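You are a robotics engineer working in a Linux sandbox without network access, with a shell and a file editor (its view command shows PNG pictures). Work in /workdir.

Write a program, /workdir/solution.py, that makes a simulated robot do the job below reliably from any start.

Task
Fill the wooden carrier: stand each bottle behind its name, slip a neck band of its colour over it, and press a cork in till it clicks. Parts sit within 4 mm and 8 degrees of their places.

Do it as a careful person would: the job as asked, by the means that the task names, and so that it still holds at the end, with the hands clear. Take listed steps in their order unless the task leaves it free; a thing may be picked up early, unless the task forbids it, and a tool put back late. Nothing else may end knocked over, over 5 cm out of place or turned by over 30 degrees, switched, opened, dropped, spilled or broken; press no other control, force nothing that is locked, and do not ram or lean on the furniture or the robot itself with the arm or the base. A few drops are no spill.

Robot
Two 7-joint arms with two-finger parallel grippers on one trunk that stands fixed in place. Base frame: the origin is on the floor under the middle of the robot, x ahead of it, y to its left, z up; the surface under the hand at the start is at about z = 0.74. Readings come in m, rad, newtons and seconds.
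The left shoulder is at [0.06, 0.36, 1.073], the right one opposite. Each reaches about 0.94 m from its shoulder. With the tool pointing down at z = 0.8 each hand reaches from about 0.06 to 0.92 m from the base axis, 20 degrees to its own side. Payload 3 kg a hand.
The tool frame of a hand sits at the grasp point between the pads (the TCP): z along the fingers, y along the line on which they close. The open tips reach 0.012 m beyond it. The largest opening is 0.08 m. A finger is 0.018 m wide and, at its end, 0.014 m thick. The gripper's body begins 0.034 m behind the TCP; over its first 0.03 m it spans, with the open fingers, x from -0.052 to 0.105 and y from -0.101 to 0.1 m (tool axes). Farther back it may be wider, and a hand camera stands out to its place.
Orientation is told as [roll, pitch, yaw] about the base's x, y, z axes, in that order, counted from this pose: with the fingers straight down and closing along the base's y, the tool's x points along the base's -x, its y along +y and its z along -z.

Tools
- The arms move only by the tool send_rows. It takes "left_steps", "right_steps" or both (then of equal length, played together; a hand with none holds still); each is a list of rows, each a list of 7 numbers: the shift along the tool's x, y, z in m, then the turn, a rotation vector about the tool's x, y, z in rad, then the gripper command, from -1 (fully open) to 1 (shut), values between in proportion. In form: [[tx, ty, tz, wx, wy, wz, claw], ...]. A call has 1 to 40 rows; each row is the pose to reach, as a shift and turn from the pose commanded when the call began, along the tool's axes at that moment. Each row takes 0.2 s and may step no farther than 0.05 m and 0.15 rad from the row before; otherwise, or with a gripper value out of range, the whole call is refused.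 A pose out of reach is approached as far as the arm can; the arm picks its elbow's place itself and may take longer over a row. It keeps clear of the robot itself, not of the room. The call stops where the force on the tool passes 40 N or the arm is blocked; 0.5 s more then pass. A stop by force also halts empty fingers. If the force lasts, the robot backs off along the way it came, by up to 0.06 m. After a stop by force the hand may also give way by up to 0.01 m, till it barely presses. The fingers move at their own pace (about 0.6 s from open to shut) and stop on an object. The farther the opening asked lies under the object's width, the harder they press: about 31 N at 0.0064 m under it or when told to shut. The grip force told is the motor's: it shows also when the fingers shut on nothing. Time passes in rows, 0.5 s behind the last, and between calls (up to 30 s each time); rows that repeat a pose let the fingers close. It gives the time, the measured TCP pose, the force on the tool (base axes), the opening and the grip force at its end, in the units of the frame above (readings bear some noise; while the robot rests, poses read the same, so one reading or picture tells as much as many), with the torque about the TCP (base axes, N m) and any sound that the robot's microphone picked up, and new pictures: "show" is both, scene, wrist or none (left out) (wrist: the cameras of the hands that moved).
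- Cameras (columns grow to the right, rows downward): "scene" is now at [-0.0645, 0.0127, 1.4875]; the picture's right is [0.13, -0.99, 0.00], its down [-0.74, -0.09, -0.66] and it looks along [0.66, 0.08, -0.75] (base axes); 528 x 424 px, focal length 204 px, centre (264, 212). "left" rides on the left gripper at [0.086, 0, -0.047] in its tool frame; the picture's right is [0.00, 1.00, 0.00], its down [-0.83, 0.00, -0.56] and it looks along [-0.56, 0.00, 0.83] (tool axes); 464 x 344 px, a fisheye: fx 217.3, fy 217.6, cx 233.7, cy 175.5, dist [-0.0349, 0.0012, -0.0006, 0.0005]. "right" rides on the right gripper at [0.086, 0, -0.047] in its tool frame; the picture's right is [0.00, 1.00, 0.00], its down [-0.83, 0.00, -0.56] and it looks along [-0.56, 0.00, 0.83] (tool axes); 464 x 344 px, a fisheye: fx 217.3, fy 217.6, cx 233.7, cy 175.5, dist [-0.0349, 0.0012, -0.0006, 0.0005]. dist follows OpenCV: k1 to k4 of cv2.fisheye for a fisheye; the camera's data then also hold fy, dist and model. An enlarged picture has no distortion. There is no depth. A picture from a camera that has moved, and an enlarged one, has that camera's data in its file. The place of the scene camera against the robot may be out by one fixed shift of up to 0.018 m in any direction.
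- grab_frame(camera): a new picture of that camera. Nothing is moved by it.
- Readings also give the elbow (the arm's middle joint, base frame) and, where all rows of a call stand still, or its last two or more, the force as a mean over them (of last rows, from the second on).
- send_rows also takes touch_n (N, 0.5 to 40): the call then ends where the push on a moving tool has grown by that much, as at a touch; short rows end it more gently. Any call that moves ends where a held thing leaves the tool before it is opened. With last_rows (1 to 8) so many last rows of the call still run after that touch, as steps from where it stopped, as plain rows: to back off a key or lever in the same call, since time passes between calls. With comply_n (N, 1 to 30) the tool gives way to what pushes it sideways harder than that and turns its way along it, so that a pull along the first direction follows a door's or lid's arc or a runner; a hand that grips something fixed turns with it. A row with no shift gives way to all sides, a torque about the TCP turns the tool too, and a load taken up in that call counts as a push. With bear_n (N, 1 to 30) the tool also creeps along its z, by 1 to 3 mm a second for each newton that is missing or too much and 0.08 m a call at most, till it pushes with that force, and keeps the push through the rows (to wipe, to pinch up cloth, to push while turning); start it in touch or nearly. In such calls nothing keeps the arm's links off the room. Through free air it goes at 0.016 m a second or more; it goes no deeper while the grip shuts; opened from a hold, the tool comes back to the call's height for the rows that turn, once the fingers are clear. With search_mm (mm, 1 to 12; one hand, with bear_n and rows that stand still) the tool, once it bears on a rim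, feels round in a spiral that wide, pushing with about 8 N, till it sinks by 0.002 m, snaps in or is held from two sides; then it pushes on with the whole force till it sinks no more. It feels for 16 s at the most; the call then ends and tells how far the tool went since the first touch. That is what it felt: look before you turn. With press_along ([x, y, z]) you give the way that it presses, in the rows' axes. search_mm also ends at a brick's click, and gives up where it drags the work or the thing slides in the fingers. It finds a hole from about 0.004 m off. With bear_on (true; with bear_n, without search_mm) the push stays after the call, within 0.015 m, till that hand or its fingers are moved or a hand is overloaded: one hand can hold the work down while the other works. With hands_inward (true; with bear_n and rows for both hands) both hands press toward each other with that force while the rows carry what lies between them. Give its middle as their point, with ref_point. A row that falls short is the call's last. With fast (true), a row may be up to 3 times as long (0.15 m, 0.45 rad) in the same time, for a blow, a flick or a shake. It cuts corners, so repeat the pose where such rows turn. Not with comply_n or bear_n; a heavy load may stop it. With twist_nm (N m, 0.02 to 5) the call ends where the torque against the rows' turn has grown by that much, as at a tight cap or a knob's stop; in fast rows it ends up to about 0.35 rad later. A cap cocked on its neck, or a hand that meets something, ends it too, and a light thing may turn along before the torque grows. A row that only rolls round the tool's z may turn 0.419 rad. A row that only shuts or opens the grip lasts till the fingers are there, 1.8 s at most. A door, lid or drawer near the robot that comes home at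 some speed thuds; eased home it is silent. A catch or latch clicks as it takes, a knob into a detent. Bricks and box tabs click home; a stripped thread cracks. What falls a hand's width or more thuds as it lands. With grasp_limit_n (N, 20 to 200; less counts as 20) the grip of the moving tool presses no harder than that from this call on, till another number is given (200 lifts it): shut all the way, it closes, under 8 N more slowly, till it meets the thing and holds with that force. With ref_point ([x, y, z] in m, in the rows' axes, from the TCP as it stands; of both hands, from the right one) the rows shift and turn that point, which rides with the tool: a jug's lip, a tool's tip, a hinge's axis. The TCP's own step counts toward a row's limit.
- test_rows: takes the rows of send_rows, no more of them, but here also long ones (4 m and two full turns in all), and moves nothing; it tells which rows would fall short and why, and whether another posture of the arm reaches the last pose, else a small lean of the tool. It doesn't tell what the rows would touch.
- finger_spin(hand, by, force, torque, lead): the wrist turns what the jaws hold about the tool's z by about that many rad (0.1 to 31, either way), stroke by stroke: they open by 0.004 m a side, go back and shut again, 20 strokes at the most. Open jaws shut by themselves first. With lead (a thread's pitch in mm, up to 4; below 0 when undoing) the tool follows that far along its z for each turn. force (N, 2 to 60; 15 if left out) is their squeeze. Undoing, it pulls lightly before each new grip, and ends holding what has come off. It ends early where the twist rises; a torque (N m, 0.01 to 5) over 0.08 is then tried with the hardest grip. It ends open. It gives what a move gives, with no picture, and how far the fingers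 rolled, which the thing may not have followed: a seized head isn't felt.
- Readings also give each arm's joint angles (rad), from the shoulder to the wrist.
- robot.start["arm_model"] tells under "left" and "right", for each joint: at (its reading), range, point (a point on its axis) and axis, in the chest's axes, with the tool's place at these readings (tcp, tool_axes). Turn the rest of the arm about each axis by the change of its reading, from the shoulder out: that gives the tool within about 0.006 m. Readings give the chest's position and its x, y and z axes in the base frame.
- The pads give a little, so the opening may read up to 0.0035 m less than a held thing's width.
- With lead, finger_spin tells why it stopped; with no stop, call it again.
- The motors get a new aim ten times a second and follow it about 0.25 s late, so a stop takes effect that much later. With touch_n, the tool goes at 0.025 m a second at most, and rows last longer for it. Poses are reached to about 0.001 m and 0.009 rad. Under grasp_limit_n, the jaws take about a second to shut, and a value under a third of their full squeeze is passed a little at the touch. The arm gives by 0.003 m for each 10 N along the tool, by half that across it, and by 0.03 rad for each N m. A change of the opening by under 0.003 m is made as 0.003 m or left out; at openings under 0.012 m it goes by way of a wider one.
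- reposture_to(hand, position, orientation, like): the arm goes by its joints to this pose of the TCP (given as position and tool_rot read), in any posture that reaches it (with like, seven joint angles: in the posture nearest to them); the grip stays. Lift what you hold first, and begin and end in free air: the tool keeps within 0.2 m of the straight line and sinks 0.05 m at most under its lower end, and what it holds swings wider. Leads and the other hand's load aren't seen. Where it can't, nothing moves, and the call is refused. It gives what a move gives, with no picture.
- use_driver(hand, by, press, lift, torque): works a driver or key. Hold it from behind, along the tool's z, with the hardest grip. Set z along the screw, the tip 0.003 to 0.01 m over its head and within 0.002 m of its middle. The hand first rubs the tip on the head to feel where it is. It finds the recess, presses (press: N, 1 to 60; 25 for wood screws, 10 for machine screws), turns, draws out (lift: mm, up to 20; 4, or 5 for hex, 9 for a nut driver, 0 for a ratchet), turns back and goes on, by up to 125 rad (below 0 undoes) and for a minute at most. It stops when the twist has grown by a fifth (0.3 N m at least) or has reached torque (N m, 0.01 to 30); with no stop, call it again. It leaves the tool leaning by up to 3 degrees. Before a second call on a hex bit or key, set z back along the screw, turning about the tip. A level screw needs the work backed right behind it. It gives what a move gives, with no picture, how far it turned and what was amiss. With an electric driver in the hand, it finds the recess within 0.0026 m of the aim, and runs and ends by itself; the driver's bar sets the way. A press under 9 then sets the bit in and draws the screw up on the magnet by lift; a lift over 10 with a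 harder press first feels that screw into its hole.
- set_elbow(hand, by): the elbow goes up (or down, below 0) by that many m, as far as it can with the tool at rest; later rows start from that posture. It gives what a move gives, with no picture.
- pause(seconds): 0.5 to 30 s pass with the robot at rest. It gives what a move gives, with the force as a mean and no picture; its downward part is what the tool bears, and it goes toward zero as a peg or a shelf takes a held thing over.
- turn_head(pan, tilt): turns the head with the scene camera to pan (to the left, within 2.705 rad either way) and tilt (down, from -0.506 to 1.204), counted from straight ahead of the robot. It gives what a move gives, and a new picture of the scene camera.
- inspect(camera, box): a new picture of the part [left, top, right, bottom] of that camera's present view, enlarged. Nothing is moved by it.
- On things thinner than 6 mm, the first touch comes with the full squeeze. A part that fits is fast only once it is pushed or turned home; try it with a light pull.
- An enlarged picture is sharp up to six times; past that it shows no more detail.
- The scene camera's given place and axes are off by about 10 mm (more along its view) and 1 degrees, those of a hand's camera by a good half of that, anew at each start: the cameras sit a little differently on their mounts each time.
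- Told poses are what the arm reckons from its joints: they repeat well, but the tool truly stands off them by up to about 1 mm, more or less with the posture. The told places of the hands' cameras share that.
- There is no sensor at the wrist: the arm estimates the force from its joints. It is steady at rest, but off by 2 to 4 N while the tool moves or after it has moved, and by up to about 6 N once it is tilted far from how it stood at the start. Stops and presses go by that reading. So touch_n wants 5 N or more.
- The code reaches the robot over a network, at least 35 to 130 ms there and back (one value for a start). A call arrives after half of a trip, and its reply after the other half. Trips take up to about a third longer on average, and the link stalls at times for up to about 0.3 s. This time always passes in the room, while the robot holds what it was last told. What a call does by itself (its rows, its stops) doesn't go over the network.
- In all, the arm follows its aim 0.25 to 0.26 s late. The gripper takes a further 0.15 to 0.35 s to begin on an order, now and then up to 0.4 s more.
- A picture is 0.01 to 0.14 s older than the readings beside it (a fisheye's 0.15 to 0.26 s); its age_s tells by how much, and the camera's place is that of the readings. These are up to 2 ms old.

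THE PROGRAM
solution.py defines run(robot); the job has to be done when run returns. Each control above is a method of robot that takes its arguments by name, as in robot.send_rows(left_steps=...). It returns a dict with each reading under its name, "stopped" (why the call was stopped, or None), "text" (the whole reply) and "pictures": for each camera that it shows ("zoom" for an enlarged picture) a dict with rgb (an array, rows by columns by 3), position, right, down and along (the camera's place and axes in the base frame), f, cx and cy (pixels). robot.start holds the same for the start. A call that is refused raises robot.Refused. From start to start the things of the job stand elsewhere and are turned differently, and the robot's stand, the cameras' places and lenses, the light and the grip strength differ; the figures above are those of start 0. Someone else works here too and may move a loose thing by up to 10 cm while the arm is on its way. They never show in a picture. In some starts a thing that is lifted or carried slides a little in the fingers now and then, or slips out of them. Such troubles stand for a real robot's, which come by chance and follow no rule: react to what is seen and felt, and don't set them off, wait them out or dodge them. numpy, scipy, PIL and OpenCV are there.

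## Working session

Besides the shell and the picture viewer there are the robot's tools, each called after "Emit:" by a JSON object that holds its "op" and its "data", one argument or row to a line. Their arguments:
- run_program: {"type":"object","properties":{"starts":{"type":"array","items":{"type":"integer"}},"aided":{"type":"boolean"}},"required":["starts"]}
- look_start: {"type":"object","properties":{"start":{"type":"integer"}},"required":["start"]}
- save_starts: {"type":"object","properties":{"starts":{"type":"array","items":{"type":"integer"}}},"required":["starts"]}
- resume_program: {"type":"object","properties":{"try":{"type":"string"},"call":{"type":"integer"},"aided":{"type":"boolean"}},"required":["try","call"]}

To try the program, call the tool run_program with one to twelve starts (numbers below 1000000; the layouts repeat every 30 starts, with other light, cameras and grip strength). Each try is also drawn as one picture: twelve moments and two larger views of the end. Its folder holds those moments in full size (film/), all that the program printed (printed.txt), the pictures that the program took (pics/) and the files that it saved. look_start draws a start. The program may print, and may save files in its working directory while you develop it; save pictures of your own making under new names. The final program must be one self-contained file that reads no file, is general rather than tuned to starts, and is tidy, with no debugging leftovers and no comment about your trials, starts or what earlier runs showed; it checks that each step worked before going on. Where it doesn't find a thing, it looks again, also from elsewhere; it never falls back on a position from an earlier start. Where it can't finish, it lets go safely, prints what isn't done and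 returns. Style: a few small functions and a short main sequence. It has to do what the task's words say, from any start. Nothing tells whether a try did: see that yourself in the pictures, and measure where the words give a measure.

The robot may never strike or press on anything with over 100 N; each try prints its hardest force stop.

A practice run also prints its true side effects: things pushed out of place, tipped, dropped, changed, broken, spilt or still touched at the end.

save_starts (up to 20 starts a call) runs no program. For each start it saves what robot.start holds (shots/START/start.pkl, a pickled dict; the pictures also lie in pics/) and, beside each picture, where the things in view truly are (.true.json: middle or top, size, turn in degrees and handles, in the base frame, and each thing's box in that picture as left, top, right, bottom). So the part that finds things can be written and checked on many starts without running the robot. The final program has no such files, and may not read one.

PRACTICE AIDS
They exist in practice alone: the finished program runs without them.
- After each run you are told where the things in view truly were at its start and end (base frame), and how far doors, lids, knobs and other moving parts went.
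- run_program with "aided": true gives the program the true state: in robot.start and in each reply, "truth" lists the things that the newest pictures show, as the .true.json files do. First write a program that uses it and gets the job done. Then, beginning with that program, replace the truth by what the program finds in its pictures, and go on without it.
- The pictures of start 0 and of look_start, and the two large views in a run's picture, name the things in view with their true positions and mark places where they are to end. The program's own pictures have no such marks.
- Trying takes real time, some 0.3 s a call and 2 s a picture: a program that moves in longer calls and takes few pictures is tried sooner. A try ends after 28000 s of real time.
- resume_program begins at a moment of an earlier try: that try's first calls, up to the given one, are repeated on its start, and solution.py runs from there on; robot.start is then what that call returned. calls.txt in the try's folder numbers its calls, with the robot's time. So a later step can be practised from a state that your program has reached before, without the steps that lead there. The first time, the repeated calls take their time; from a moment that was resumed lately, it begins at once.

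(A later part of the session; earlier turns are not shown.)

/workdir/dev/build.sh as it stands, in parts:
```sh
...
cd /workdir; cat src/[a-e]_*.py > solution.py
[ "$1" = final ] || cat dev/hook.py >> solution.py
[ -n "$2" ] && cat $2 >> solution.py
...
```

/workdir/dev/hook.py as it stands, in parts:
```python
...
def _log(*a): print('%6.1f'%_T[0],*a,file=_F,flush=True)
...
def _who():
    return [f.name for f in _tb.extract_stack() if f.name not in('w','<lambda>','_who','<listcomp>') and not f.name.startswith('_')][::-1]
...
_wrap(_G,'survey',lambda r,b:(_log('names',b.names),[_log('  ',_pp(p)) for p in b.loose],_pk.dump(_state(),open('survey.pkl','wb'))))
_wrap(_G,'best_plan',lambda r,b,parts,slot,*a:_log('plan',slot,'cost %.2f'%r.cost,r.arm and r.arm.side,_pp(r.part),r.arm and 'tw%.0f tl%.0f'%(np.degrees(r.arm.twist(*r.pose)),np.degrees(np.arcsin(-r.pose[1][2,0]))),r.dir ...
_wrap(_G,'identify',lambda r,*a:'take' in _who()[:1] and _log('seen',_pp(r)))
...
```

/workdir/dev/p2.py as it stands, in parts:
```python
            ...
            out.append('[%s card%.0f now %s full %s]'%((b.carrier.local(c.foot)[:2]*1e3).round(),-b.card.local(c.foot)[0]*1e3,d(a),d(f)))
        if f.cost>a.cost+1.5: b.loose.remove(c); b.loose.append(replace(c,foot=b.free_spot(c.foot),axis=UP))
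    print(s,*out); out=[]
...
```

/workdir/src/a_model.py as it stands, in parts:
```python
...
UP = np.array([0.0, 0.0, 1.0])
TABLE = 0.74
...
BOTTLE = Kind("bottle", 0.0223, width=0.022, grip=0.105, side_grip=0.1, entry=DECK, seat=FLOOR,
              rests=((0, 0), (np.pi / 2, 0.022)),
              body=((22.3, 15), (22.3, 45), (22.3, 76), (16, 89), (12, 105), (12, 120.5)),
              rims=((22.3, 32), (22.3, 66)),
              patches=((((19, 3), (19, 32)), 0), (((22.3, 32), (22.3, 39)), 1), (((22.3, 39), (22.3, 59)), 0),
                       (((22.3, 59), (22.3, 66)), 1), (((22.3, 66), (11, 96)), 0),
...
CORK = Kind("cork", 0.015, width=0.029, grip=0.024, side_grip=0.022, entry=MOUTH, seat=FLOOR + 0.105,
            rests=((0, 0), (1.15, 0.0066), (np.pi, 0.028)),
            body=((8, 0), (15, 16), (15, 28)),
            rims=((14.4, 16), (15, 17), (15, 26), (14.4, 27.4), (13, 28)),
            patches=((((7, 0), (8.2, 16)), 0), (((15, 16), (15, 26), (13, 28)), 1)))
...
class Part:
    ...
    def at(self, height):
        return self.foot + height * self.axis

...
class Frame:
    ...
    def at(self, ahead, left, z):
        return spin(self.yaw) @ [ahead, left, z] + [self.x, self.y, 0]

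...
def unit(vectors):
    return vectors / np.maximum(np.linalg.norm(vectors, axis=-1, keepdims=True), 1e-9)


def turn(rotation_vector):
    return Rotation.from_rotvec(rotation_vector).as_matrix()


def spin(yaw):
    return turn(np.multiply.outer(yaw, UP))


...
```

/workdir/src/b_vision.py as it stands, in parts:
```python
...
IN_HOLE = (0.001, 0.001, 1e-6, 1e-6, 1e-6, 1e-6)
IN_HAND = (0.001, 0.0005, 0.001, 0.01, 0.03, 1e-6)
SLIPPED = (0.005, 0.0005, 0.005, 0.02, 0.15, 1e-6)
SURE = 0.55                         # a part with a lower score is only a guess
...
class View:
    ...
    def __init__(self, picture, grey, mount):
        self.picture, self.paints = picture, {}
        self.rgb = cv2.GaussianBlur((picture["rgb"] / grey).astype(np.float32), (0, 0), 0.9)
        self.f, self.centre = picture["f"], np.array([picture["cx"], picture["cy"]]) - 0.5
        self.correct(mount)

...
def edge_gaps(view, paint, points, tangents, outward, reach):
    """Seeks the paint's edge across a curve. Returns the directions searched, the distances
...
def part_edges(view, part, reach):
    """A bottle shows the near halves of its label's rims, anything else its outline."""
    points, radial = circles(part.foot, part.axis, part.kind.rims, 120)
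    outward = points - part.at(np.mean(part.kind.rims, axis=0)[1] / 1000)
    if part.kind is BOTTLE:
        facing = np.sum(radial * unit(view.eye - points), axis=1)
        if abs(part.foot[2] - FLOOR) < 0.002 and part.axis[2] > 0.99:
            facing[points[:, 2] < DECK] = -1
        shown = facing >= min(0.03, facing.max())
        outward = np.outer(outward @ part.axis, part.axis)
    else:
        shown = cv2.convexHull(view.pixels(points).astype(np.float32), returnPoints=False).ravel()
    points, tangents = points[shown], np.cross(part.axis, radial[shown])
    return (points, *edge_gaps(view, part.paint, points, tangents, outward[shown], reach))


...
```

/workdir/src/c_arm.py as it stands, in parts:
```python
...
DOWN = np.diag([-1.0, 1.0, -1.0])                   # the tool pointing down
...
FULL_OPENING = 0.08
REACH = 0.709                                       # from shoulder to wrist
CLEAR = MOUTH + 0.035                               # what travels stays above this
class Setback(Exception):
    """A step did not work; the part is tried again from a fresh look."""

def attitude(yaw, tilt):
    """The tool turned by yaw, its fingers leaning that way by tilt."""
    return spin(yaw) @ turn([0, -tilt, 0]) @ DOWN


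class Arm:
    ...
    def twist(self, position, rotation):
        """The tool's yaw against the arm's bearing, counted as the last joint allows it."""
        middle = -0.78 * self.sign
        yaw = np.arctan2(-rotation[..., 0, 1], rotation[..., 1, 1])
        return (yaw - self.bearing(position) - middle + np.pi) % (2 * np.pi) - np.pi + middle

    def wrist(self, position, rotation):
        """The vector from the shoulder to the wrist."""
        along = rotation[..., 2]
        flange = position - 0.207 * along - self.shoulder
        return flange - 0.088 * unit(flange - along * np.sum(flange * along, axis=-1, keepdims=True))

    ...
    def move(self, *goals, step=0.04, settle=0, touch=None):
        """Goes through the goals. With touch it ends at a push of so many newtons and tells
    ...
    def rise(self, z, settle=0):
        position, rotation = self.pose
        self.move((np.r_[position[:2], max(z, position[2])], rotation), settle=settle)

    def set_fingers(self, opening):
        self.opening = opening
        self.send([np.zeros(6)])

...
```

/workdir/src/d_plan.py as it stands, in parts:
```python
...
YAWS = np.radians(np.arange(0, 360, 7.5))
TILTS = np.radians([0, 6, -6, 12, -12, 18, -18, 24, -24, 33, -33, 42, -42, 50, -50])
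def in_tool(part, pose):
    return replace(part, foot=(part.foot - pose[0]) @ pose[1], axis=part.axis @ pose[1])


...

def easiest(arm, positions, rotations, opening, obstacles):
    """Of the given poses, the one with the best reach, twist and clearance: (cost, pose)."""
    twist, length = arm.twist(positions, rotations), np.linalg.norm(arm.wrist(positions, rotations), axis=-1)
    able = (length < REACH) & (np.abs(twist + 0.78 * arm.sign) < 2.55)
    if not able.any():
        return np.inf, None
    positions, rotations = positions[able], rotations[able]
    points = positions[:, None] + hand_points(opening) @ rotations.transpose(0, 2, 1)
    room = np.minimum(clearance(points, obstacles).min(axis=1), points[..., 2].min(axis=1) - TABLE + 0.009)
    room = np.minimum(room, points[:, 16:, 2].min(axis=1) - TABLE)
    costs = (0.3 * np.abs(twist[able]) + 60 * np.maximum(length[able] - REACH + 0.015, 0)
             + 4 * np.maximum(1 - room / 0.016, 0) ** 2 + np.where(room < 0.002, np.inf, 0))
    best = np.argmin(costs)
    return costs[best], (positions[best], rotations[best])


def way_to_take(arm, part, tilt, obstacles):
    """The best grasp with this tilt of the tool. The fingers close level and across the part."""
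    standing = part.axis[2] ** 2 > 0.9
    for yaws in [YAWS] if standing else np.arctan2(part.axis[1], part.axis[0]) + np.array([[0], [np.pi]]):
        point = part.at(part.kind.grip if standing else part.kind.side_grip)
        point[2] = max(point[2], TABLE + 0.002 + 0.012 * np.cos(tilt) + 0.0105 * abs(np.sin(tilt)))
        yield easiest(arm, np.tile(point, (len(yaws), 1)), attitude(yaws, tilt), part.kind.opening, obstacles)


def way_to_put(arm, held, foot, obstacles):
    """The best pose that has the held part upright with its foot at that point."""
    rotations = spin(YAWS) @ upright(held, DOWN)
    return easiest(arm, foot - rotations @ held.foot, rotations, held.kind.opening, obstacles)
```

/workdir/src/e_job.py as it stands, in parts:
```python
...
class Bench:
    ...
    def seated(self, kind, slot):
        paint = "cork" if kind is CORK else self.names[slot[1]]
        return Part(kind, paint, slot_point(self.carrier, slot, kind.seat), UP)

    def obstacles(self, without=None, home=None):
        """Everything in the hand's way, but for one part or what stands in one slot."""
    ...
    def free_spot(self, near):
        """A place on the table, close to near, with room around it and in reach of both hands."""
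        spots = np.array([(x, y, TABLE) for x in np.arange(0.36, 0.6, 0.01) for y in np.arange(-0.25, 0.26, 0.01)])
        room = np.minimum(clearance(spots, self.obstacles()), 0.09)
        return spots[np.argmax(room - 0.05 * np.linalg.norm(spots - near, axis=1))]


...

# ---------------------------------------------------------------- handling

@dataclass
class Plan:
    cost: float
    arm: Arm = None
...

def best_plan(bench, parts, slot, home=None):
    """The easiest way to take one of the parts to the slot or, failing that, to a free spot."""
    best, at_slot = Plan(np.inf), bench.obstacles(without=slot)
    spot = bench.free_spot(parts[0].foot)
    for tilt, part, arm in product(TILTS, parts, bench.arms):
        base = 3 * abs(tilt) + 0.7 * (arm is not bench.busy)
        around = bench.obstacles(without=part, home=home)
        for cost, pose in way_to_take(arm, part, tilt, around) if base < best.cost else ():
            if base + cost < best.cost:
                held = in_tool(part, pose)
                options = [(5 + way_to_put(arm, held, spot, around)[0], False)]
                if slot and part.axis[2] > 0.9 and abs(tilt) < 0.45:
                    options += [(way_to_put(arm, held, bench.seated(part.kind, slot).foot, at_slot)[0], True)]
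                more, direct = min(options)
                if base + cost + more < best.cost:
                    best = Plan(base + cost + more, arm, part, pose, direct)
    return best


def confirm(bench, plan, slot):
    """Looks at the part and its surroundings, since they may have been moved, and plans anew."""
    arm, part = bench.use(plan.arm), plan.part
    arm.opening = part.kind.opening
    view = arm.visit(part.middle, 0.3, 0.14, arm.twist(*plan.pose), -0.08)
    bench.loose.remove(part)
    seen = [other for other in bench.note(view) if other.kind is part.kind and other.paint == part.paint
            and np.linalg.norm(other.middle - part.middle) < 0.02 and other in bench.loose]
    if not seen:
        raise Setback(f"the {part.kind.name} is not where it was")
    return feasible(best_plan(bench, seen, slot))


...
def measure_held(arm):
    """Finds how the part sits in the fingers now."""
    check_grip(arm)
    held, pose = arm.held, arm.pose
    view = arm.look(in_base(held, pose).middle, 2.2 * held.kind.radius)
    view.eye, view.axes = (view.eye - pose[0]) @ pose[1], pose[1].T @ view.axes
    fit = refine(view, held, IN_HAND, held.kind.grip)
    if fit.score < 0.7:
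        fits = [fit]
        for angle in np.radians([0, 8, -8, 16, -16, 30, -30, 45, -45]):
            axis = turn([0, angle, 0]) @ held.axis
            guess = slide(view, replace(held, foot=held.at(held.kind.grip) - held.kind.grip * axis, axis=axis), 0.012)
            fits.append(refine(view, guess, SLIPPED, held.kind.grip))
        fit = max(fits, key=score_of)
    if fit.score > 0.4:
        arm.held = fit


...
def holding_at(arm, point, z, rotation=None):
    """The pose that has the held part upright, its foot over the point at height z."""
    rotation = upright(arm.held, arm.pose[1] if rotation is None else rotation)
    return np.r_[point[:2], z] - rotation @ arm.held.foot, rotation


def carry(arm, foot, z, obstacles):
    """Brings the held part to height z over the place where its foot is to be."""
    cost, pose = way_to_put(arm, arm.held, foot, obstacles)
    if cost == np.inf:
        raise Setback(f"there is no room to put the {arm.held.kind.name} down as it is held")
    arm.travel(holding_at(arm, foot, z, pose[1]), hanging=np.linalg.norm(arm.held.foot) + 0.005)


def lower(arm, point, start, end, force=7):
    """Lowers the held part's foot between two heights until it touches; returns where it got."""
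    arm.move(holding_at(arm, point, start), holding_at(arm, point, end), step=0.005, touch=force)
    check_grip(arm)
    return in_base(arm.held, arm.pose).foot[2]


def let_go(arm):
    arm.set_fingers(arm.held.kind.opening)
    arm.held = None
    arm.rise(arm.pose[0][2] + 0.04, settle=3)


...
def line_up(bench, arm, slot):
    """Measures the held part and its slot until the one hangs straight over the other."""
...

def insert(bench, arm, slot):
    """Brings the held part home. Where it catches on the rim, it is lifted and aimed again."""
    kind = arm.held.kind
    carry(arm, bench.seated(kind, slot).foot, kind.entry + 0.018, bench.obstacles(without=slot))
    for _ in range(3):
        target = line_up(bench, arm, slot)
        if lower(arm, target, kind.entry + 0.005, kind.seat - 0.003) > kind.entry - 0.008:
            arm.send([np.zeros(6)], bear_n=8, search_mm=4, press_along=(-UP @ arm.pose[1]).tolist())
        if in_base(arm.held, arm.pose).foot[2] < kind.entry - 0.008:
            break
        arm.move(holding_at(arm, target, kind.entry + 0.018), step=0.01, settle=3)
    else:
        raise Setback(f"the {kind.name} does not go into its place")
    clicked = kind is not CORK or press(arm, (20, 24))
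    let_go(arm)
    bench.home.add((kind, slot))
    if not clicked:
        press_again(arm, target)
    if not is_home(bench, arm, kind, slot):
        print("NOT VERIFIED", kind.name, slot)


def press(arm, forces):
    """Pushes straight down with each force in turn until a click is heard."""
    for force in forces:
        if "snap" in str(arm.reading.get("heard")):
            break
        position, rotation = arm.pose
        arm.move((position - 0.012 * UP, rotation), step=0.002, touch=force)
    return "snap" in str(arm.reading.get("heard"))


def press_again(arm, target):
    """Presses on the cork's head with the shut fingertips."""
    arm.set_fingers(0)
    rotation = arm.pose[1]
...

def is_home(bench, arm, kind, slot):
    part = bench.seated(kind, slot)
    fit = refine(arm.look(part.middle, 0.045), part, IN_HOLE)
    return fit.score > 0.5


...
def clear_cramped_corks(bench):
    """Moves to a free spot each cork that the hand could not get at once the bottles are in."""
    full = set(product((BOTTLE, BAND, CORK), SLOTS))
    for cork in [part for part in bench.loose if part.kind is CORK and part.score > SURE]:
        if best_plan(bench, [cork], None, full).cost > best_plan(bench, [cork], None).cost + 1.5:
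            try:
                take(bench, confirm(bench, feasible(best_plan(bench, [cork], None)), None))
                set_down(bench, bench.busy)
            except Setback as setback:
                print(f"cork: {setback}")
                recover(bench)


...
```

```bash
cd /workdir; python3 - <<'E'
def sub(p,*pairs):
    s=open(p).read()
    for a,b in pairs:
        assert a in s,a
        s=s.replace(a,b)
    open(p,'w').write(s)
def cut(p,a,b,new):
    s=open(p).read(); i=s.index(a); j=s.index(b,i); open(p,'w').write(s[:i]+new+s[j:])
sub('src/b_vision.py',
("        self.picture, self.paints = picture, {}\n","        self.picture, self.paints = picture, {}\n        self.strip = np.inf     # edges count only this near to y = 0\n"),
("""    points, tangents = points[shown], np.cross(part.axis, radial[shown])
    return (points, *edge_gaps(view, part.paint, points, tangents, outward[shown], reach))""",
"""    points, tangents, outward = points[shown], np.cross(part.axis, radial[shown]), outward[shown]
    free = np.abs(points[:, 1]) <= max(view.strip, np.abs(points[:, 1]).min())
    return (points[free], *edge_gaps(view, part.paint, points[free], tangents[free], outward[free], reach))"""),
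("IN_HAND = (0.001, 0.0005, 0.001, 0.01, 0.03, 1e-6)\nSLIPPED = (0.005, 0.0005, 0.005, 0.02, 0.15, 1e-6)","IN_HAND = (0.001, 0.002, 0.0005, 0.005, 0.01, 1e-6)\nSLIPPED = (0.005, 0.002, 0.005, 0.01, 0.15, 1e-6)"))
sub('src/c_arm.py',
('''def attitude(yaw, tilt):
    """The tool turned by yaw, its fingers leaning that way by tilt."""
    return spin(yaw) @ turn([0, -tilt, 0]) @ DOWN''','''def attitude(yaw, tilt, roll=0.0):
    """The tool turned by yaw, its fingers leaning that way by tilt and sideways by roll."""
    return Rotation.from_euler("ZXY", np.stack(np.broadcast_arrays(yaw, roll, -tilt), -1)).as_matrix() @ DOWN'''),
("REACH = 0.709 ","REACH = 0.711 "))
sub('src/d_plan.py',
('''def easiest(arm, positions, rotations, opening, obstacles):''','''def easiest(arm, positions, rotations, opening, obstacles):'''),
("""    twist, length = arm.twist(positions, rotations), np.linalg.norm(arm.wrist(positions, rotations), axis=-1)
    able = (length < REACH) & (np.abs(twist + 0.78 * arm.sign) < 2.55)
""","""    twist, wrist = arm.twist(positions, rotations), arm.wrist(positions, rotations)
    length, outward = np.linalg.norm(wrist, axis=-1), np.sum(unit(wrist * [1, 1, 0]) * rotations[..., 2], axis=-1)
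    able = (0.27 + 0.36 * outward < length) & (length < REACH) & (np.abs(twist + 0.78 * arm.sign) < 2.6)
"""),
("""    costs = (0.3 * np.abs(twist[able]) + 60 * np.maximum(length[able] - REACH + 0.015, 0)""","""    costs = (0.3 * np.abs(twist[able]) + 60 * np.maximum(length[able] - REACH + 0.017, 0)"""))
cut('src/d_plan.py','def way_to_take','def way_to_put','''def grasps(part, tilt, cramped):
    """Sets of poses (positions, rotations) with the fingers closing across the part. Where it is
    cramped they are tried in finer steps, a little askew too, and with the fingertips only."""
    standing = part.axis[2] ** 2 > 0.9
    point = part.at(part.kind.grip if standing else part.kind.side_grip)
    point[2] = max(point[2], TABLE + 0.002 + 0.012 * np.cos(tilt) + 0.0105 * abs(np.sin(tilt)))
    if not standing:
        sets = attitude(np.arctan2(part.axis[1], part.axis[0]) + np.array([0, np.pi]), tilt)[:, None]
    elif cramped:
        sets = [attitude(*np.radians(list(product(range(0, 360, 3), np.degrees(tilt) + [-3, 0, 3], (-8, 0, 8)))).T)]
    else:
        sets = [attitude(YAWS, tilt)]
    return [(point - 0.006 * cramped * rotations[..., 2], rotations) for rotations in sets]


''')
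cut('src/e_job.py','def best_plan','def confirm','''def best_plan(bench, parts, slot, home=None, cramped=False):
    """The easiest way to take one of the parts to the slot or, failing that, to a free spot."""
    best, at_slot = Plan(np.inf), bench.obstacles(without=slot)
    spot = bench.free_spot(parts[0].foot)
    for tilt, part, arm in product(TILTS, parts, bench.arms):
        base = 3 * abs(tilt) + 0.7 * (arm is not bench.busy) + cramped
        around = bench.obstacles(without=part, home=home)
        for poses in grasps(part, tilt, cramped) if base < best.cost else ():
            cost, pose = easiest(arm, *poses, part.kind.opening, around)
            if base + cost < best.cost:
                held = in_tool(part, pose)
                options = [(5 + way_to_put(arm, held, spot, around)[0], False)]
                if slot and part.axis[2] > 0.9 and abs(tilt) < 0.45 and not cramped:
                    options += [(way_to_put(arm, held, bench.seated(part.kind, slot).foot, at_slot)[0], True)]
                more, direct = min(options)
                if base + cost + more < best.cost:
                    best = Plan(base + cost + more, arm, part, pose, direct)
    if best.cost > 9.5 and not cramped:
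        return min(best, best_plan(bench, parts, slot, home, True), key=lambda plan: plan.cost)
    return best


''')
sub('src/e_job.py',
("    view.eye, view.axes = (view.eye - pose[0]) @ pose[1], pose[1].T @ view.axes\n","    view.eye, view.axes = (view.eye - pose[0]) @ pose[1], pose[1].T @ view.axes\n    view.strip = 0.012 if held.kind is not BOTTLE else np.inf       # the rest is in the pads' shadow\n"),
("        if best_plan(bench, [cork], None, full).cost > best_plan(bench, [cork], None).cost + 1.5:","        if best_plan(bench, [cork], None, full).cost > min(best_plan(bench, [cork], None).cost + 1.5, 9.5):"))
cut('src/e_job.py','def insert','def is_home','''def insert(bench, arm, slot):
    """Brings the held part home. Where it catches on the rim, it is lifted and aimed again."""
    kind = arm.held.kind
    carry(arm, bench.seated(kind, slot).foot, kind.entry + 0.018, bench.obstacles(without=slot))
    for nudge in NUDGES:
        target = line_up(bench, arm, slot)
        if lower(arm, target + arm.pose[1] @ nudge, kind.entry + 0.005, kind.seat - 0.003) < kind.entry - 0.004:
            break
        arm.move(holding_at(arm, target, kind.entry + 0.018), step=0.01, settle=3)
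    else:
        raise Setback(f"the {kind.name} does not go into its place")
    let_go(arm)
    bench.home.add((kind, slot))
    if not is_home(bench, arm, kind, slot):
        print("NOT VERIFIED", kind.name, slot)
    if kind is CORK and not press(arm, target):
        print("NO CLICK", slot)


def press(arm, target):
    """Presses on the cork's head with the shut fingertips; tells whether it clicked."""
    arm.set_fingers(0)
    rotation = arm.pose[1]
    top = np.r_[target[:2], CORK.seat + 0.028] - 0.012 * rotation[:, 2]
    arm.move((top + 0.006 * UP, rotation), step=0.005, touch=7)
    for force in (25, 32):
        arm.move((top - 0.03 * UP, rotation), step=0.003, touch=force)
        clicked = "snap" in str(arm.reading.get("heard"))
        if clicked:
            break
    arm.rise(top[2] + 0.03)
    return clicked


''')
sub('src/e_job.py',("# ---------------------------------------------------------------- handling\n","""# ---------------------------------------------------------------- handling

NUDGES = np.array([(0, 0, 0), (0, 0, 0), (2, 0, 0), (-2, 0, 0), (0, 2, 0), (0, -2, 0)]) / 1000

"""))
sub('dev/hook.py',("lambda r,b,parts,slot,*a:_log('plan'","lambda r,b,parts,slot,*a:_who()[0]!='best_plan' and _log('plan'"))
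E
sed -i 's/if f.cost>a.cost+1.5:/if f.cost>min(a.cost+1.5,9.5):/' dev/p2.py; cd dev;  (python3 p2.py 0 4 5 6 7 8 > o1.txt &  python3 p2.py 9 11 12 13 14 16 19 > o2.txt; wait); cat o1.txt o2.txt
```

```text
0 [[ 130. -172.] card46 now r167/-33:9.3R full r-7/27:9.7R]
    none 3
4 [[133. -85.] card74 now l-173/-12:7.7R full l-173/-12:7.7R]
    l-173/-12:2.9 4
5 [[ 138. -183.] card-1 now r153/-33:8.2R full r-3/24:8.3R]
    5
6 [[ 135. -166.] card63 now r125/-24:7.8R full r125/-24:7.8R] [[ 128. -106.] card75 now r16/12:9.0R full r131/-9:8.7R]
    r166/-12:4.2 4
7 [[ 135. -194.] card99 now r150/-33:8.4R full r-7/24:8.4R] [[123. -29.] card118 now X full X]
    4
8 [[147.   5.] card92 now l-174/-21:9.9R full l-168/-21:10.3R] [[ 146. -134.] card80 now r176/-36:10.4R full X]
    4
9
    l53/18:7.1R>l-1/0:0.1 4
11 [[137. -68.] card74 now l-143/-21:10.1R full X] [[ 108. -185.] card94 now r149/-24:8.4R full r44/33:8.5R]
    r21/24:3.8 r72/18:6.8R>r2/18:1.0 4
12 [[ 149. -112.] card54 now r-2/12:7.1R full r155/-12:7.6R]
    3
13 [[ 147. -120.] card60 now r175/-44:12.6R full X]
    5
14 [[ 227. -256.] card15 now r0/33:8.6R full r0/33:8.6R]
    r0/33:8.4R>r0/18:1.0 4
16 [[ 194. -224.] card48 now r0/33:8.3R full r0/33:8.3R]
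    l-162/-24:2.9 r0/33:8.2R>r-3/6:0.4 4
19 [[142. -87.] card58 now r182/-12:8.6R full r159/-12:9.0R]
    r159/-12:3.3 3
```

```bash
cd /workdir && wc -l src/*.py && cat src/a_model.py src/b_vision.py
```

```text
  147 src/a_model.py
  277 src/b_vision.py
  133 src/c_arm.py
   93 src/d_plan.py
  414 src/e_job.py
 1064 total
"""Fill the wooden carrier: six bottles, then their neck bands, then the corks.

Everything is found with the two hand cameras, which are first calibrated on the
carrier's holes. Lengths are in metres and angles in radians, in the base frame.
"""
from dataclasses import astuple, dataclass, replace
from itertools import permutations, product

import cv2
import numpy as np
from scipy.spatial.transform import Rotation

# ---------------------------------------------------------------- the things

UP = np.array([0.0, 0.0, 1.0])
TABLE = 0.74
DECK = TABLE + 0.047                # top of the carrier
FLOOR = TABLE + 0.011               # where a bottle stands in the carrier
MOUTH = FLOOR + 0.1205              # top of a bottle in the carrier
RACK_TOP = TABLE + 0.021
HOLE_RADIUS, HOLE_PITCH = 0.02265, 0.068
CARRIER_HALF, RACK_HALF, CARD_HALF = (0.078, 0.118), (0.0535, 0.0825), 0.21
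COLOURS = ("red", "yellow", "green")

# Ranges of hue (degrees), saturation and brightness, with the table as grey 1.
PAINTS = {
    "red": ((8, 40), (0.15, 9), (0.15, 9)),
    "yellow": ((63, 95), (0.23, 9), (0.4, 9)),
    "green": ((112, 178), (0.15, 9), (0.25, 9)),
    "cork": ((57, 75), (0.085, 0.235), (0.75, 9)),
    "plug": ((53, 62), (0.19, 0.34), (0.6, 9)),
    "wood": ((55, 65), (0.215, 0.345), (1.0, 9)),
    "rack": ((42, 55), (0.19, 0.40), (0.45, 1.2)),
    "white": ((-200, 200), (-1, 0.075), (1.5, 9)),
}


@dataclass(frozen=True)
class Kind:
    """A solid of revolution. Profiles are lists of (radius, height over the foot) in mm."""
    name: str
    radius: float
    width: float        # thickness between the fingers
    grip: float         # height of the grasp point over the foot
    side_grip: float    # the same, when it lies on its side
    entry: float        # z of the foot where it meets its place
    seat: float         # z of the foot when it is home
    rests: tuple        # (tilt, height of the foot) of the ways it can rest on the table
    body: tuple         # profile that the hand keeps clear of
    rims: tuple         # profile whose edges are measured
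    patches: tuple      # (profile, whether it shows the paint) of its silhouette, bottom first

    @property
    def opening(self):
        return self.width + 0.016


BOTTLE = Kind("bottle", 0.0223, width=0.022, grip=0.105, side_grip=0.1, entry=DECK, seat=FLOOR,
              rests=((0, 0), (np.pi / 2, 0.022)),
              body=((22.3, 15), (22.3, 45), (22.3, 76), (16, 89), (12, 105), (12, 120.5)),
              rims=((22.3, 32), (22.3, 66)),
              patches=((((19, 3), (19, 32)), 0), (((22.3, 32), (22.3, 39)), 1), (((22.3, 39), (22.3, 59)), 0),
                       (((22.3, 59), (22.3, 66)), 1), (((22.3, 66), (11, 96)), 0),
                       (((17, 66), (17, 73), (9, 86)), 1)))
BAND = Kind("band", 0.017, width=0.033, grip=0.016, side_grip=0.008, entry=MOUTH, seat=FLOOR + 0.088,
            rests=((0, 0), (np.pi / 2, 0.017)),
            body=((17, 0), (17, 16)),
            rims=((16.2, 0), (16.9, 1), (16.9, 15), (16.2, 16)),
            patches=((((16.9, 0), (16.9, 16)), 1), (((12.8, 16),), 0)))
CORK = Kind("cork", 0.015, width=0.029, grip=0.024, side_grip=0.022, entry=MOUTH, seat=FLOOR + 0.105,
            rests=((0, 0), (1.15, 0.0066), (np.pi, 0.028)),
            body=((8, 0), (15, 16), (15, 28)),
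            rims=((14.4, 16), (15, 17), (15, 26), (14.4, 27.4), (13, 28)),
            patches=((((7, 0), (8.2, 16)), 0), (((15, 16), (15, 26), (13, 28)), 1)))


@dataclass(eq=False)
class Part:
    kind: Kind
    paint: str
    foot: np.ndarray
    axis: np.ndarray
    score: float = 0.0

    def at(self, height):
        return self.foot + height * self.axis

    @property
    def middle(self):
        """The middle of its coloured portion."""
        return self.at(np.mean([z for _, z in self.kind.patches[-1][0] + self.kind.rims]) / 1000)


@dataclass
class Frame:
    """Place and turn of something that stands flat on the table."""
    x: float
    y: float
    yaw: float

    def at(self, ahead, left, z):
        return spin(self.yaw) @ [ahead, left, z] + [self.x, self.y, 0]

    def local(self, points):
        return (points - np.array([self.x, self.y, 0])) @ spin(self.yaw)


SLOTS = [(row, column) for row in (0.5, -0.5) for column in (-1, 0, 1)]     # rear row first


def slot_point(carrier, slot, z):
    return carrier.at(slot[0] * HOLE_PITCH, slot[1] * HOLE_PITCH, z)


# ---------------------------------------------------------------- geometry

def unit(vectors):
    return vectors / np.maximum(np.linalg.norm(vectors, axis=-1, keepdims=True), 1e-9)


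def turn(rotation_vector):
    return Rotation.from_rotvec(rotation_vector).as_matrix()


def spin(yaw):
    return turn(np.multiply.outer(yaw, UP))


def across(axis):
    """Two unit vectors square to the axis and to each other."""
    first = unit(np.cross(axis, np.eye(3)[np.argmin(np.abs(axis))]))
    return np.array([first, np.cross(axis, first)])


def circles(foot, axis, profile, count=72):
    """Points on the circles of a profile, and their outward directions."""
    angles = np.linspace(0, 2 * np.pi, count, endpoint=False)
    radial = np.c_[np.cos(angles), np.sin(angles)] @ across(axis)
    points = [foot + (radius * radial + height * axis) / 1000 for radius, height in profile]
    return np.vstack(points), np.tile(radial, (len(profile), 1))


def fill_hull(canvas, pixels, value):
    corners = cv2.convexHull(np.round(np.clip(pixels, -2000, 2000) * 16).astype(np.int32))
    cv2.fillConvexPoly(canvas, corners, value, shift=4)


# ---------------------------------------------------------------- seeing

# How far a fit may shift (x, y, z) and turn (about x, y, z) a part.
ON_TABLE = (0.005, 0.005, 1e-6, 1e-6, 1e-6, 1e-6)
ROLLING = (0.005, 0.005, 1e-6, 1e-6, 1e-6, 0.2)
IN_HOLE = (0.001, 0.001, 1e-6, 1e-6, 1e-6, 1e-6)
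IN_HAND = (0.001, 0.002, 0.0005, 0.005, 0.01, 1e-6)
SLIPPED = (0.005, 0.002, 0.005, 0.01, 0.15, 1e-6)
SURE = 0.55                         # a part with a lower score is only a guess


def score_of(part):
    return part.score


def table_grey(rgb):
    """The table's colour: the median of the picture's colourless pixels."""
    pixels, grey = rgb[::4, ::4].reshape(-1, 3) + 1.0, np.ones(3)
    for spread in (0.3, 0.15, 0.08):
        even = pixels / grey
        plain = (np.ptp(even, axis=1) < spread * even.mean(axis=1)) & (pixels.mean(axis=1) > 40)
        grey = np.median(pixels[plain], axis=0) if plain.any() else grey
    return grey


class View:
    """An enlarged picture, white-balanced, with its camera."""

    def __init__(self, picture, grey, mount):
        self.picture, self.paints = picture, {}
        self.strip = np.inf     # edges count only this near to y = 0
        self.rgb = cv2.GaussianBlur((picture["rgb"] / grey).astype(np.float32), (0, 0), 0.9)
        self.f, self.centre = picture["f"], np.array([picture["cx"], picture["cy"]]) - 0.5
        self.correct(mount)

    def correct(self, mount):
        """Applies the mount's error: a shift and a turn, in the camera's axes."""
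        told = np.array([self.picture[name] for name in ("right", "down", "along")]).T
        told = Rotation.from_matrix(told).as_matrix()
        self.eye = self.picture["position"] + told @ mount[:3]
        self.axes = told @ turn(mount[3:])

    def pixels(self, points):
        local = (points - self.eye) @ self.axes
        return local[..., :2] / np.maximum(local[..., 2:], 1e-3) * self.f + self.centre

    def sees(self, points, margin=0):
        pixels = self.pixels(points)
        return np.all((pixels > margin) & (pixels < np.array(self.rgb.shape[1::-1]) - 1 - margin), axis=-1)

    def toward(self, point, z):
        """Where the line of sight through a point has the height z."""
        return self.eye + (point - self.eye) * (z - self.eye[2]) / (point[2] - self.eye[2])

    def sample(self, image, points):
        """The image's values at a two-dimensional array of points."""
        return cv2.remap(image, self.pixels(points).astype(np.float32), None, cv2.INTER_LINEAR)

    def paint(self, name):
        """For each pixel, how surely it has this paint, from 0 to 1."""
        if name not in self.paints:
            red, green, blue = np.moveaxis(self.rgb / (self.rgb.sum(axis=2, keepdims=True) + 1e-3), 2, 0)
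            u, v = red - green, (red + green) / 2 - blue
            values = np.degrees(np.arctan2(v, u)), np.hypot(u, v), self.rgb.max(axis=2)
            margins = [np.minimum(value - low, high - value) / soft
                       for value, (low, high), soft in zip(values, PAINTS[name], (3, 0.04, 0.25))]
            self.paints[name] = np.clip(0.5 + np.min(margins, axis=0), 0, 1).astype(np.float32)
        return self.paints[name]


def locate(views, paint, z, stencil, size):
    """Finds a flat pattern at height z. The stencil gives, for points in the pattern's own
    axes, 1 where the paint belongs, -1 where it does not, else 0. Returns (Frame, score)."""
    step, corner = 0.002, np.array([0.1, -0.8])
    grid = np.moveaxis(np.mgrid[0:600, 0:800], 0, -1) * step + corner
    grid = np.dstack([grid, np.full(grid.shape[:2], z)])
    plan = sum(view.sample(view.paint(paint), grid) for view in views)
    plan = (plan / np.maximum(sum(view.sees(grid) for view in views), 1)).astype(np.float32)
    half = round(size / step)
    cells = np.moveaxis(np.mgrid[-half:half + 1, -half:half + 1], 0, -1) * step

    def trial(yaw):
        signs = stencil(*np.moveaxis(cells @ spin(yaw)[:2, :2], -1, 0))
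        weights = (signs > 0) / np.sum(signs > 0) - (signs < 0) / np.sum(signs < 0)
        _, score, _, (column, row) = cv2.minMaxLoc(cv2.filter2D(plan, -1, weights.astype(np.float32)))
        return Frame(*grid[row, column, :2], yaw), score

    rough = max(map(trial, np.radians(np.arange(-40, 41, 5))), key=lambda found: found[1])[0]
    return max(map(trial, rough.yaw + np.radians(np.arange(-3, 4))), key=lambda found: found[1])


def carrier_stencil(a, b):
    hole = np.min([np.hypot(a - row * HOLE_PITCH, b - column * HOLE_PITCH) for row, column in SLOTS], axis=0)
    beyond = np.maximum(np.abs(a) - CARRIER_HALF[0], np.abs(b) - CARRIER_HALF[1])
    return np.where((hole < HOLE_RADIUS) | ((beyond > 0) & (beyond < 0.012)), -1, beyond < 0)


def rack_stencil(a, b):
    beyond = np.maximum(np.abs(a) - RACK_HALF[0], np.abs(b) - RACK_HALF[1])
    return np.where(beyond < 0, 1, -1 * (beyond < 0.012))


def card_stencil(a, b):
    """The white strip along the card's lower edge."""
    beyond = np.maximum(-a, np.abs(b) - CARD_HALF)
    return np.where(beyond < 0, 1, -1 * (beyond < 0.015)) * (a < 0.015)


def slide(view, part, span):
    """Slides the part's silhouette over the picture, by up to span either way.
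    Returns the part where it fits best, with that score."""
    step, middle = part.kind.radius / 16, part.middle
    sight = middle - view.eye
    plane = across(unit(sight))
    half, room = (48 if part.kind is BOTTLE else 32), round(span / step)
    stencil = np.full((2 * half + 1,) * 2, 2, np.uint8)
    for profile, weight in part.kind.patches[::1 if part.axis @ sight < 0 else -1]:
        rays = circles(part.foot, part.axis, profile, 24)[0] - view.eye
        fill_hull(stencil, rays @ plane.T * (sight @ sight / (rays @ sight))[:, None] / step + half, weight)
    inside, halo = stencil == 1, (cv2.erode(stencil, np.ones((9, 9))) < 2) & (stencil == 2)
    weights = (inside / max(inside.sum(), 1) - halo / max(halo.sum(), 1)).astype(np.float32)
    offsets = np.arange(-half - room, half + room + 1) * step
    grid = middle + offsets[None, :, None] * plane[0] + offsets[:, None, None] * plane[1]
    scores = cv2.matchTemplate(view.sample(view.paint(part.paint), grid), weights, cv2.TM_CCORR)
    _, score, _, best = cv2.minMaxLoc(scores)
    return replace(part, foot=part.foot + (np.array(best) - room) * step @ plane, score=score)


def resting(view, kind, paint, point, rest, heading=0.0):
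    """The part resting on the table with its middle in line with the point."""
    tilt, height = rest
    part = Part(kind, paint, np.array([0, 0, TABLE + height]), spin(heading) @ [np.sin(tilt), 0, np.cos(tilt)])
    return replace(part, foot=part.foot + view.toward(point, part.middle[2]) - part.middle)


def proven(view, part):
    """The part fitted to its edges, scored by these and by its silhouette."""
    starts = [part]
    if part.kind is BOTTLE and part.axis[2] > 0.9:          # its two rims look much alike
        away = unit((part.foot - view.eye) * [1, 1, 0])
        starts += [replace(part, foot=part.foot + shift * away) for shift in (-0.008, 0.008, 0.016)]
    fits = [refine(view, start, ON_TABLE if abs(part.axis[2]) > 0.9 else ROLLING) for start in starts]
    fits = [replace(fit, score=np.sqrt(max(slide(view, fit, 0).score, 0) * fit.score)) for fit in fits]
    return max(fits, key=score_of)


def identify(view, paint, point):
    """The part that best explains a coloured spot: upright, unless a fallen one fits better."""
    def trial(kind, rest, heading=0.0):
        found = slide(view, resting(view, kind, paint, point, rest, heading), 1.2 * kind.radius)
        return replace(resting(view, kind, paint, found.middle, rest, heading), score=found.score)

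    def plausible(part):
        return part.kind is not CORK or view.sample(view.paint("plug"), part.at(0.002)[None, None]).item() > 0.4

    kinds = [CORK] if paint == "cork" else [BOTTLE, BAND]
    best = max((proven(view, trial(kind, kind.rests[0])) for kind in kinds), key=score_of)
    for kind in kinds if best.score < 0.75 else ():
        fallen = [trial(kind, rest, heading) for rest in kind.rests[1:]
                  for heading in np.arange(0, 2 * np.pi, np.pi / 8 if rest[0] < 3 else 7)]
        for part in sorted(filter(plausible, fallen), key=score_of)[-2:]:
            part = proven(view, part)
            best = part if part.score > max(best.score + 0.1, 0.62) and plausible(part) else best
    return best


def find_parts(view, hidden=(), allowed=lambda point: True):
    """The parts resting on the table. The hulls of the hidden point sets are passed over."""
    parts, depth = [], abs((view.eye[2] - TABLE) / view.axes[2, 2])
    for paint in COLOURS + ("cork",):
        spots = view.paint(paint).copy()
        for points in hidden:
            fill_hull(spots, view.pixels(points), 0)
        spots = cv2.GaussianBlur(spots, (0, 0), 0.011 * view.f / depth)
        for row, column in np.argwhere((spots >= cv2.dilate(spots, np.ones((15, 15)))) & (spots > 0.2))[:30]:
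            point = view.toward(view.eye + view.axes @ np.r_[((column, row) - view.centre) / view.f, 1], DECK)
            if allowed(point):
                parts.append(identify(view, paint, point))
    return [part for part in parts if part.score > 0.4 and allowed(part.middle)
            and view.sees(circles(part.foot, part.axis, part.kind.rims)[0]).all()]


def edge_gaps(view, paint, points, tangents, outward, reach):
    """Seeks the paint's edge across a curve. Returns the directions searched, the distances
    from the curve to the edge, and the edge's strength."""
    normals = unit(np.cross(tangents, points - view.eye))
    normals *= np.sign(np.sum(normals * outward, axis=1, keepdims=True))
    step = 0.6 * np.linalg.norm(points.sum(axis=0) / max(len(points), 1) - view.eye) / view.f
    count = int(reach / step) + 6
    offsets = np.arange(-count, count + 1) * step
    lines = points[:, None] + offsets[:, None] * normals[:, None]
    rgb, inside = view.sample(view.rgb, lines), view.sample(view.paint(paint), lines)
    contrast = np.linalg.norm(rgb[:, 6:-4] - rgb[:, 4:-6], axis=2)
    strength = contrast * inside[:, :-10] * (1 - 0.6 * inside[:, 10:]) * view.sees(points, 6)[:, None]
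    rows, best = np.arange(len(points)), np.clip(strength.argmax(axis=1), 1, strength.shape[1] - 2)
    around = np.clip(best[:, None] + np.arange(-3, 4), 0, contrast.shape[1] - 1)
    weights = contrast[rows[:, None], around] ** 4 + 1e-12
    gaps = offsets[5] + step * np.sum(weights * around, axis=1) / weights.sum(axis=1)
    return normals, gaps, strength[rows, best]


def part_edges(view, part, reach):
    """A bottle shows the near halves of its label's rims, anything else its outline."""
    points, radial = circles(part.foot, part.axis, part.kind.rims, 120)
    outward = points - part.at(np.mean(part.kind.rims, axis=0)[1] / 1000)
    if part.kind is BOTTLE:
        facing = np.sum(radial * unit(view.eye - points), axis=1)
        if abs(part.foot[2] - FLOOR) < 0.002 and part.axis[2] > 0.99:
            facing[points[:, 2] < DECK] = -1
        shown = facing >= min(0.03, facing.max())
        outward = np.outer(outward @ part.axis, part.axis)
    else:
        shown = cv2.convexHull(view.pixels(points).astype(np.float32), returnPoints=False).ravel()
    points, tangents, outward = points[shown], np.cross(part.axis, radial[shown]), outward[shown]
    free = np.abs(points[:, 1]) <= max(view.strip, np.abs(points[:, 1]).min())
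    return (points[free], *edge_gaps(view, part.paint, points[free], tangents[free], outward[free], reach))


def hole_edges(view, centre, reach):
    points, radial = circles(centre, UP, [(HOLE_RADIUS * 1000, 0)], 60)
    return (points, *edge_gaps(view, "wood", points, np.cross(UP, radial), -radial, reach))


def robust_step(slopes, gaps, strength, reach, sigmas, drift=0.0):
    """The change of the unknowns that closes most gaps. Sigmas tell how far each unknown may be
    from its first guess, drift how far it has gone already."""
    trust, sigmas = np.minimum(strength / 0.08, 1) ** 2, np.asarray(sigmas, float)
    scaled, change = slopes * sigmas, np.zeros(len(sigmas))
    for width in reach * np.array([1, 0.5, 0.3, 0.2, 0.2]):
        weights = trust / (1 + ((gaps - slopes @ change) / width) ** 2) ** 2 / 0.001 ** 2
        change = sigmas * np.linalg.solve(scaled.T * weights @ scaled + np.eye(len(sigmas)),
                                          scaled.T * weights @ gaps - drift / sigmas)
    return change


def support(gaps, strength):
    """The share of a curve that lies on a clear edge."""
    return np.mean((np.abs(gaps) < 0.0007) & (strength > 0.04))


def refine(view, part, sigmas, pivot=0.0):
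    """Fits a part to its edges. Sigmas are for its shift and for its turn about the point at
    the height pivot. The score of the result is its support."""
    drift = np.zeros(6)
    for reach in (0.004, 0.0025, 0.0015, 0.001):
        points, normals, gaps, strength = part_edges(view, part, reach)
        slopes = np.c_[normals, np.cross(points - part.at(pivot), normals)]
        change = robust_step(slopes, gaps, strength, reach, sigmas, drift)
        axis, drift = turn(change[3:]) @ part.axis, drift + change
        part = replace(part, foot=part.at(pivot) + change[:3] - pivot * axis, axis=axis,
                       score=support(gaps - slopes @ change, strength))
    return part


def calibrate(views, carrier):
    """Fits the camera's mount and the empty carrier's place together, on the rims of the holes.
    Returns (mount, carrier, support)."""
    mount, sigmas = np.zeros(6), [0.005] * 3 + [0.01] * 3 + [0.02, 0.02, 0.1]
    for reach in (0.012, 0.008, 0.004, 0.002, 0.001, 0.001):
        found = []
        for view, slot in product(views, SLOTS):
            view.correct(mount)
            points, normals, gaps, strength = hole_edges(view, slot_point(carrier, slot, DECK), reach)
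            found.append(np.c_[-normals @ view.axes, -np.cross(points - view.eye, normals) @ view.axes,
                               carrier_slopes(carrier, points, normals), gaps, strength])
        *slopes, gaps, strength = np.vstack(found).T
        change = robust_step(np.transpose(slopes), gaps, strength, reach, sigmas, np.r_[mount, 0, 0, 0])
        mount, carrier = mount + change[:6], Frame(*change[6:] + [carrier.x, carrier.y, carrier.yaw])
    for view in views:
        view.correct(mount)
    return mount, carrier, support(gaps, strength)


def carrier_slopes(carrier, points, normals):
    return np.c_[normals[:, :2], np.cross(points - carrier.at(0, 0, 0), normals)[:, 2]]
```

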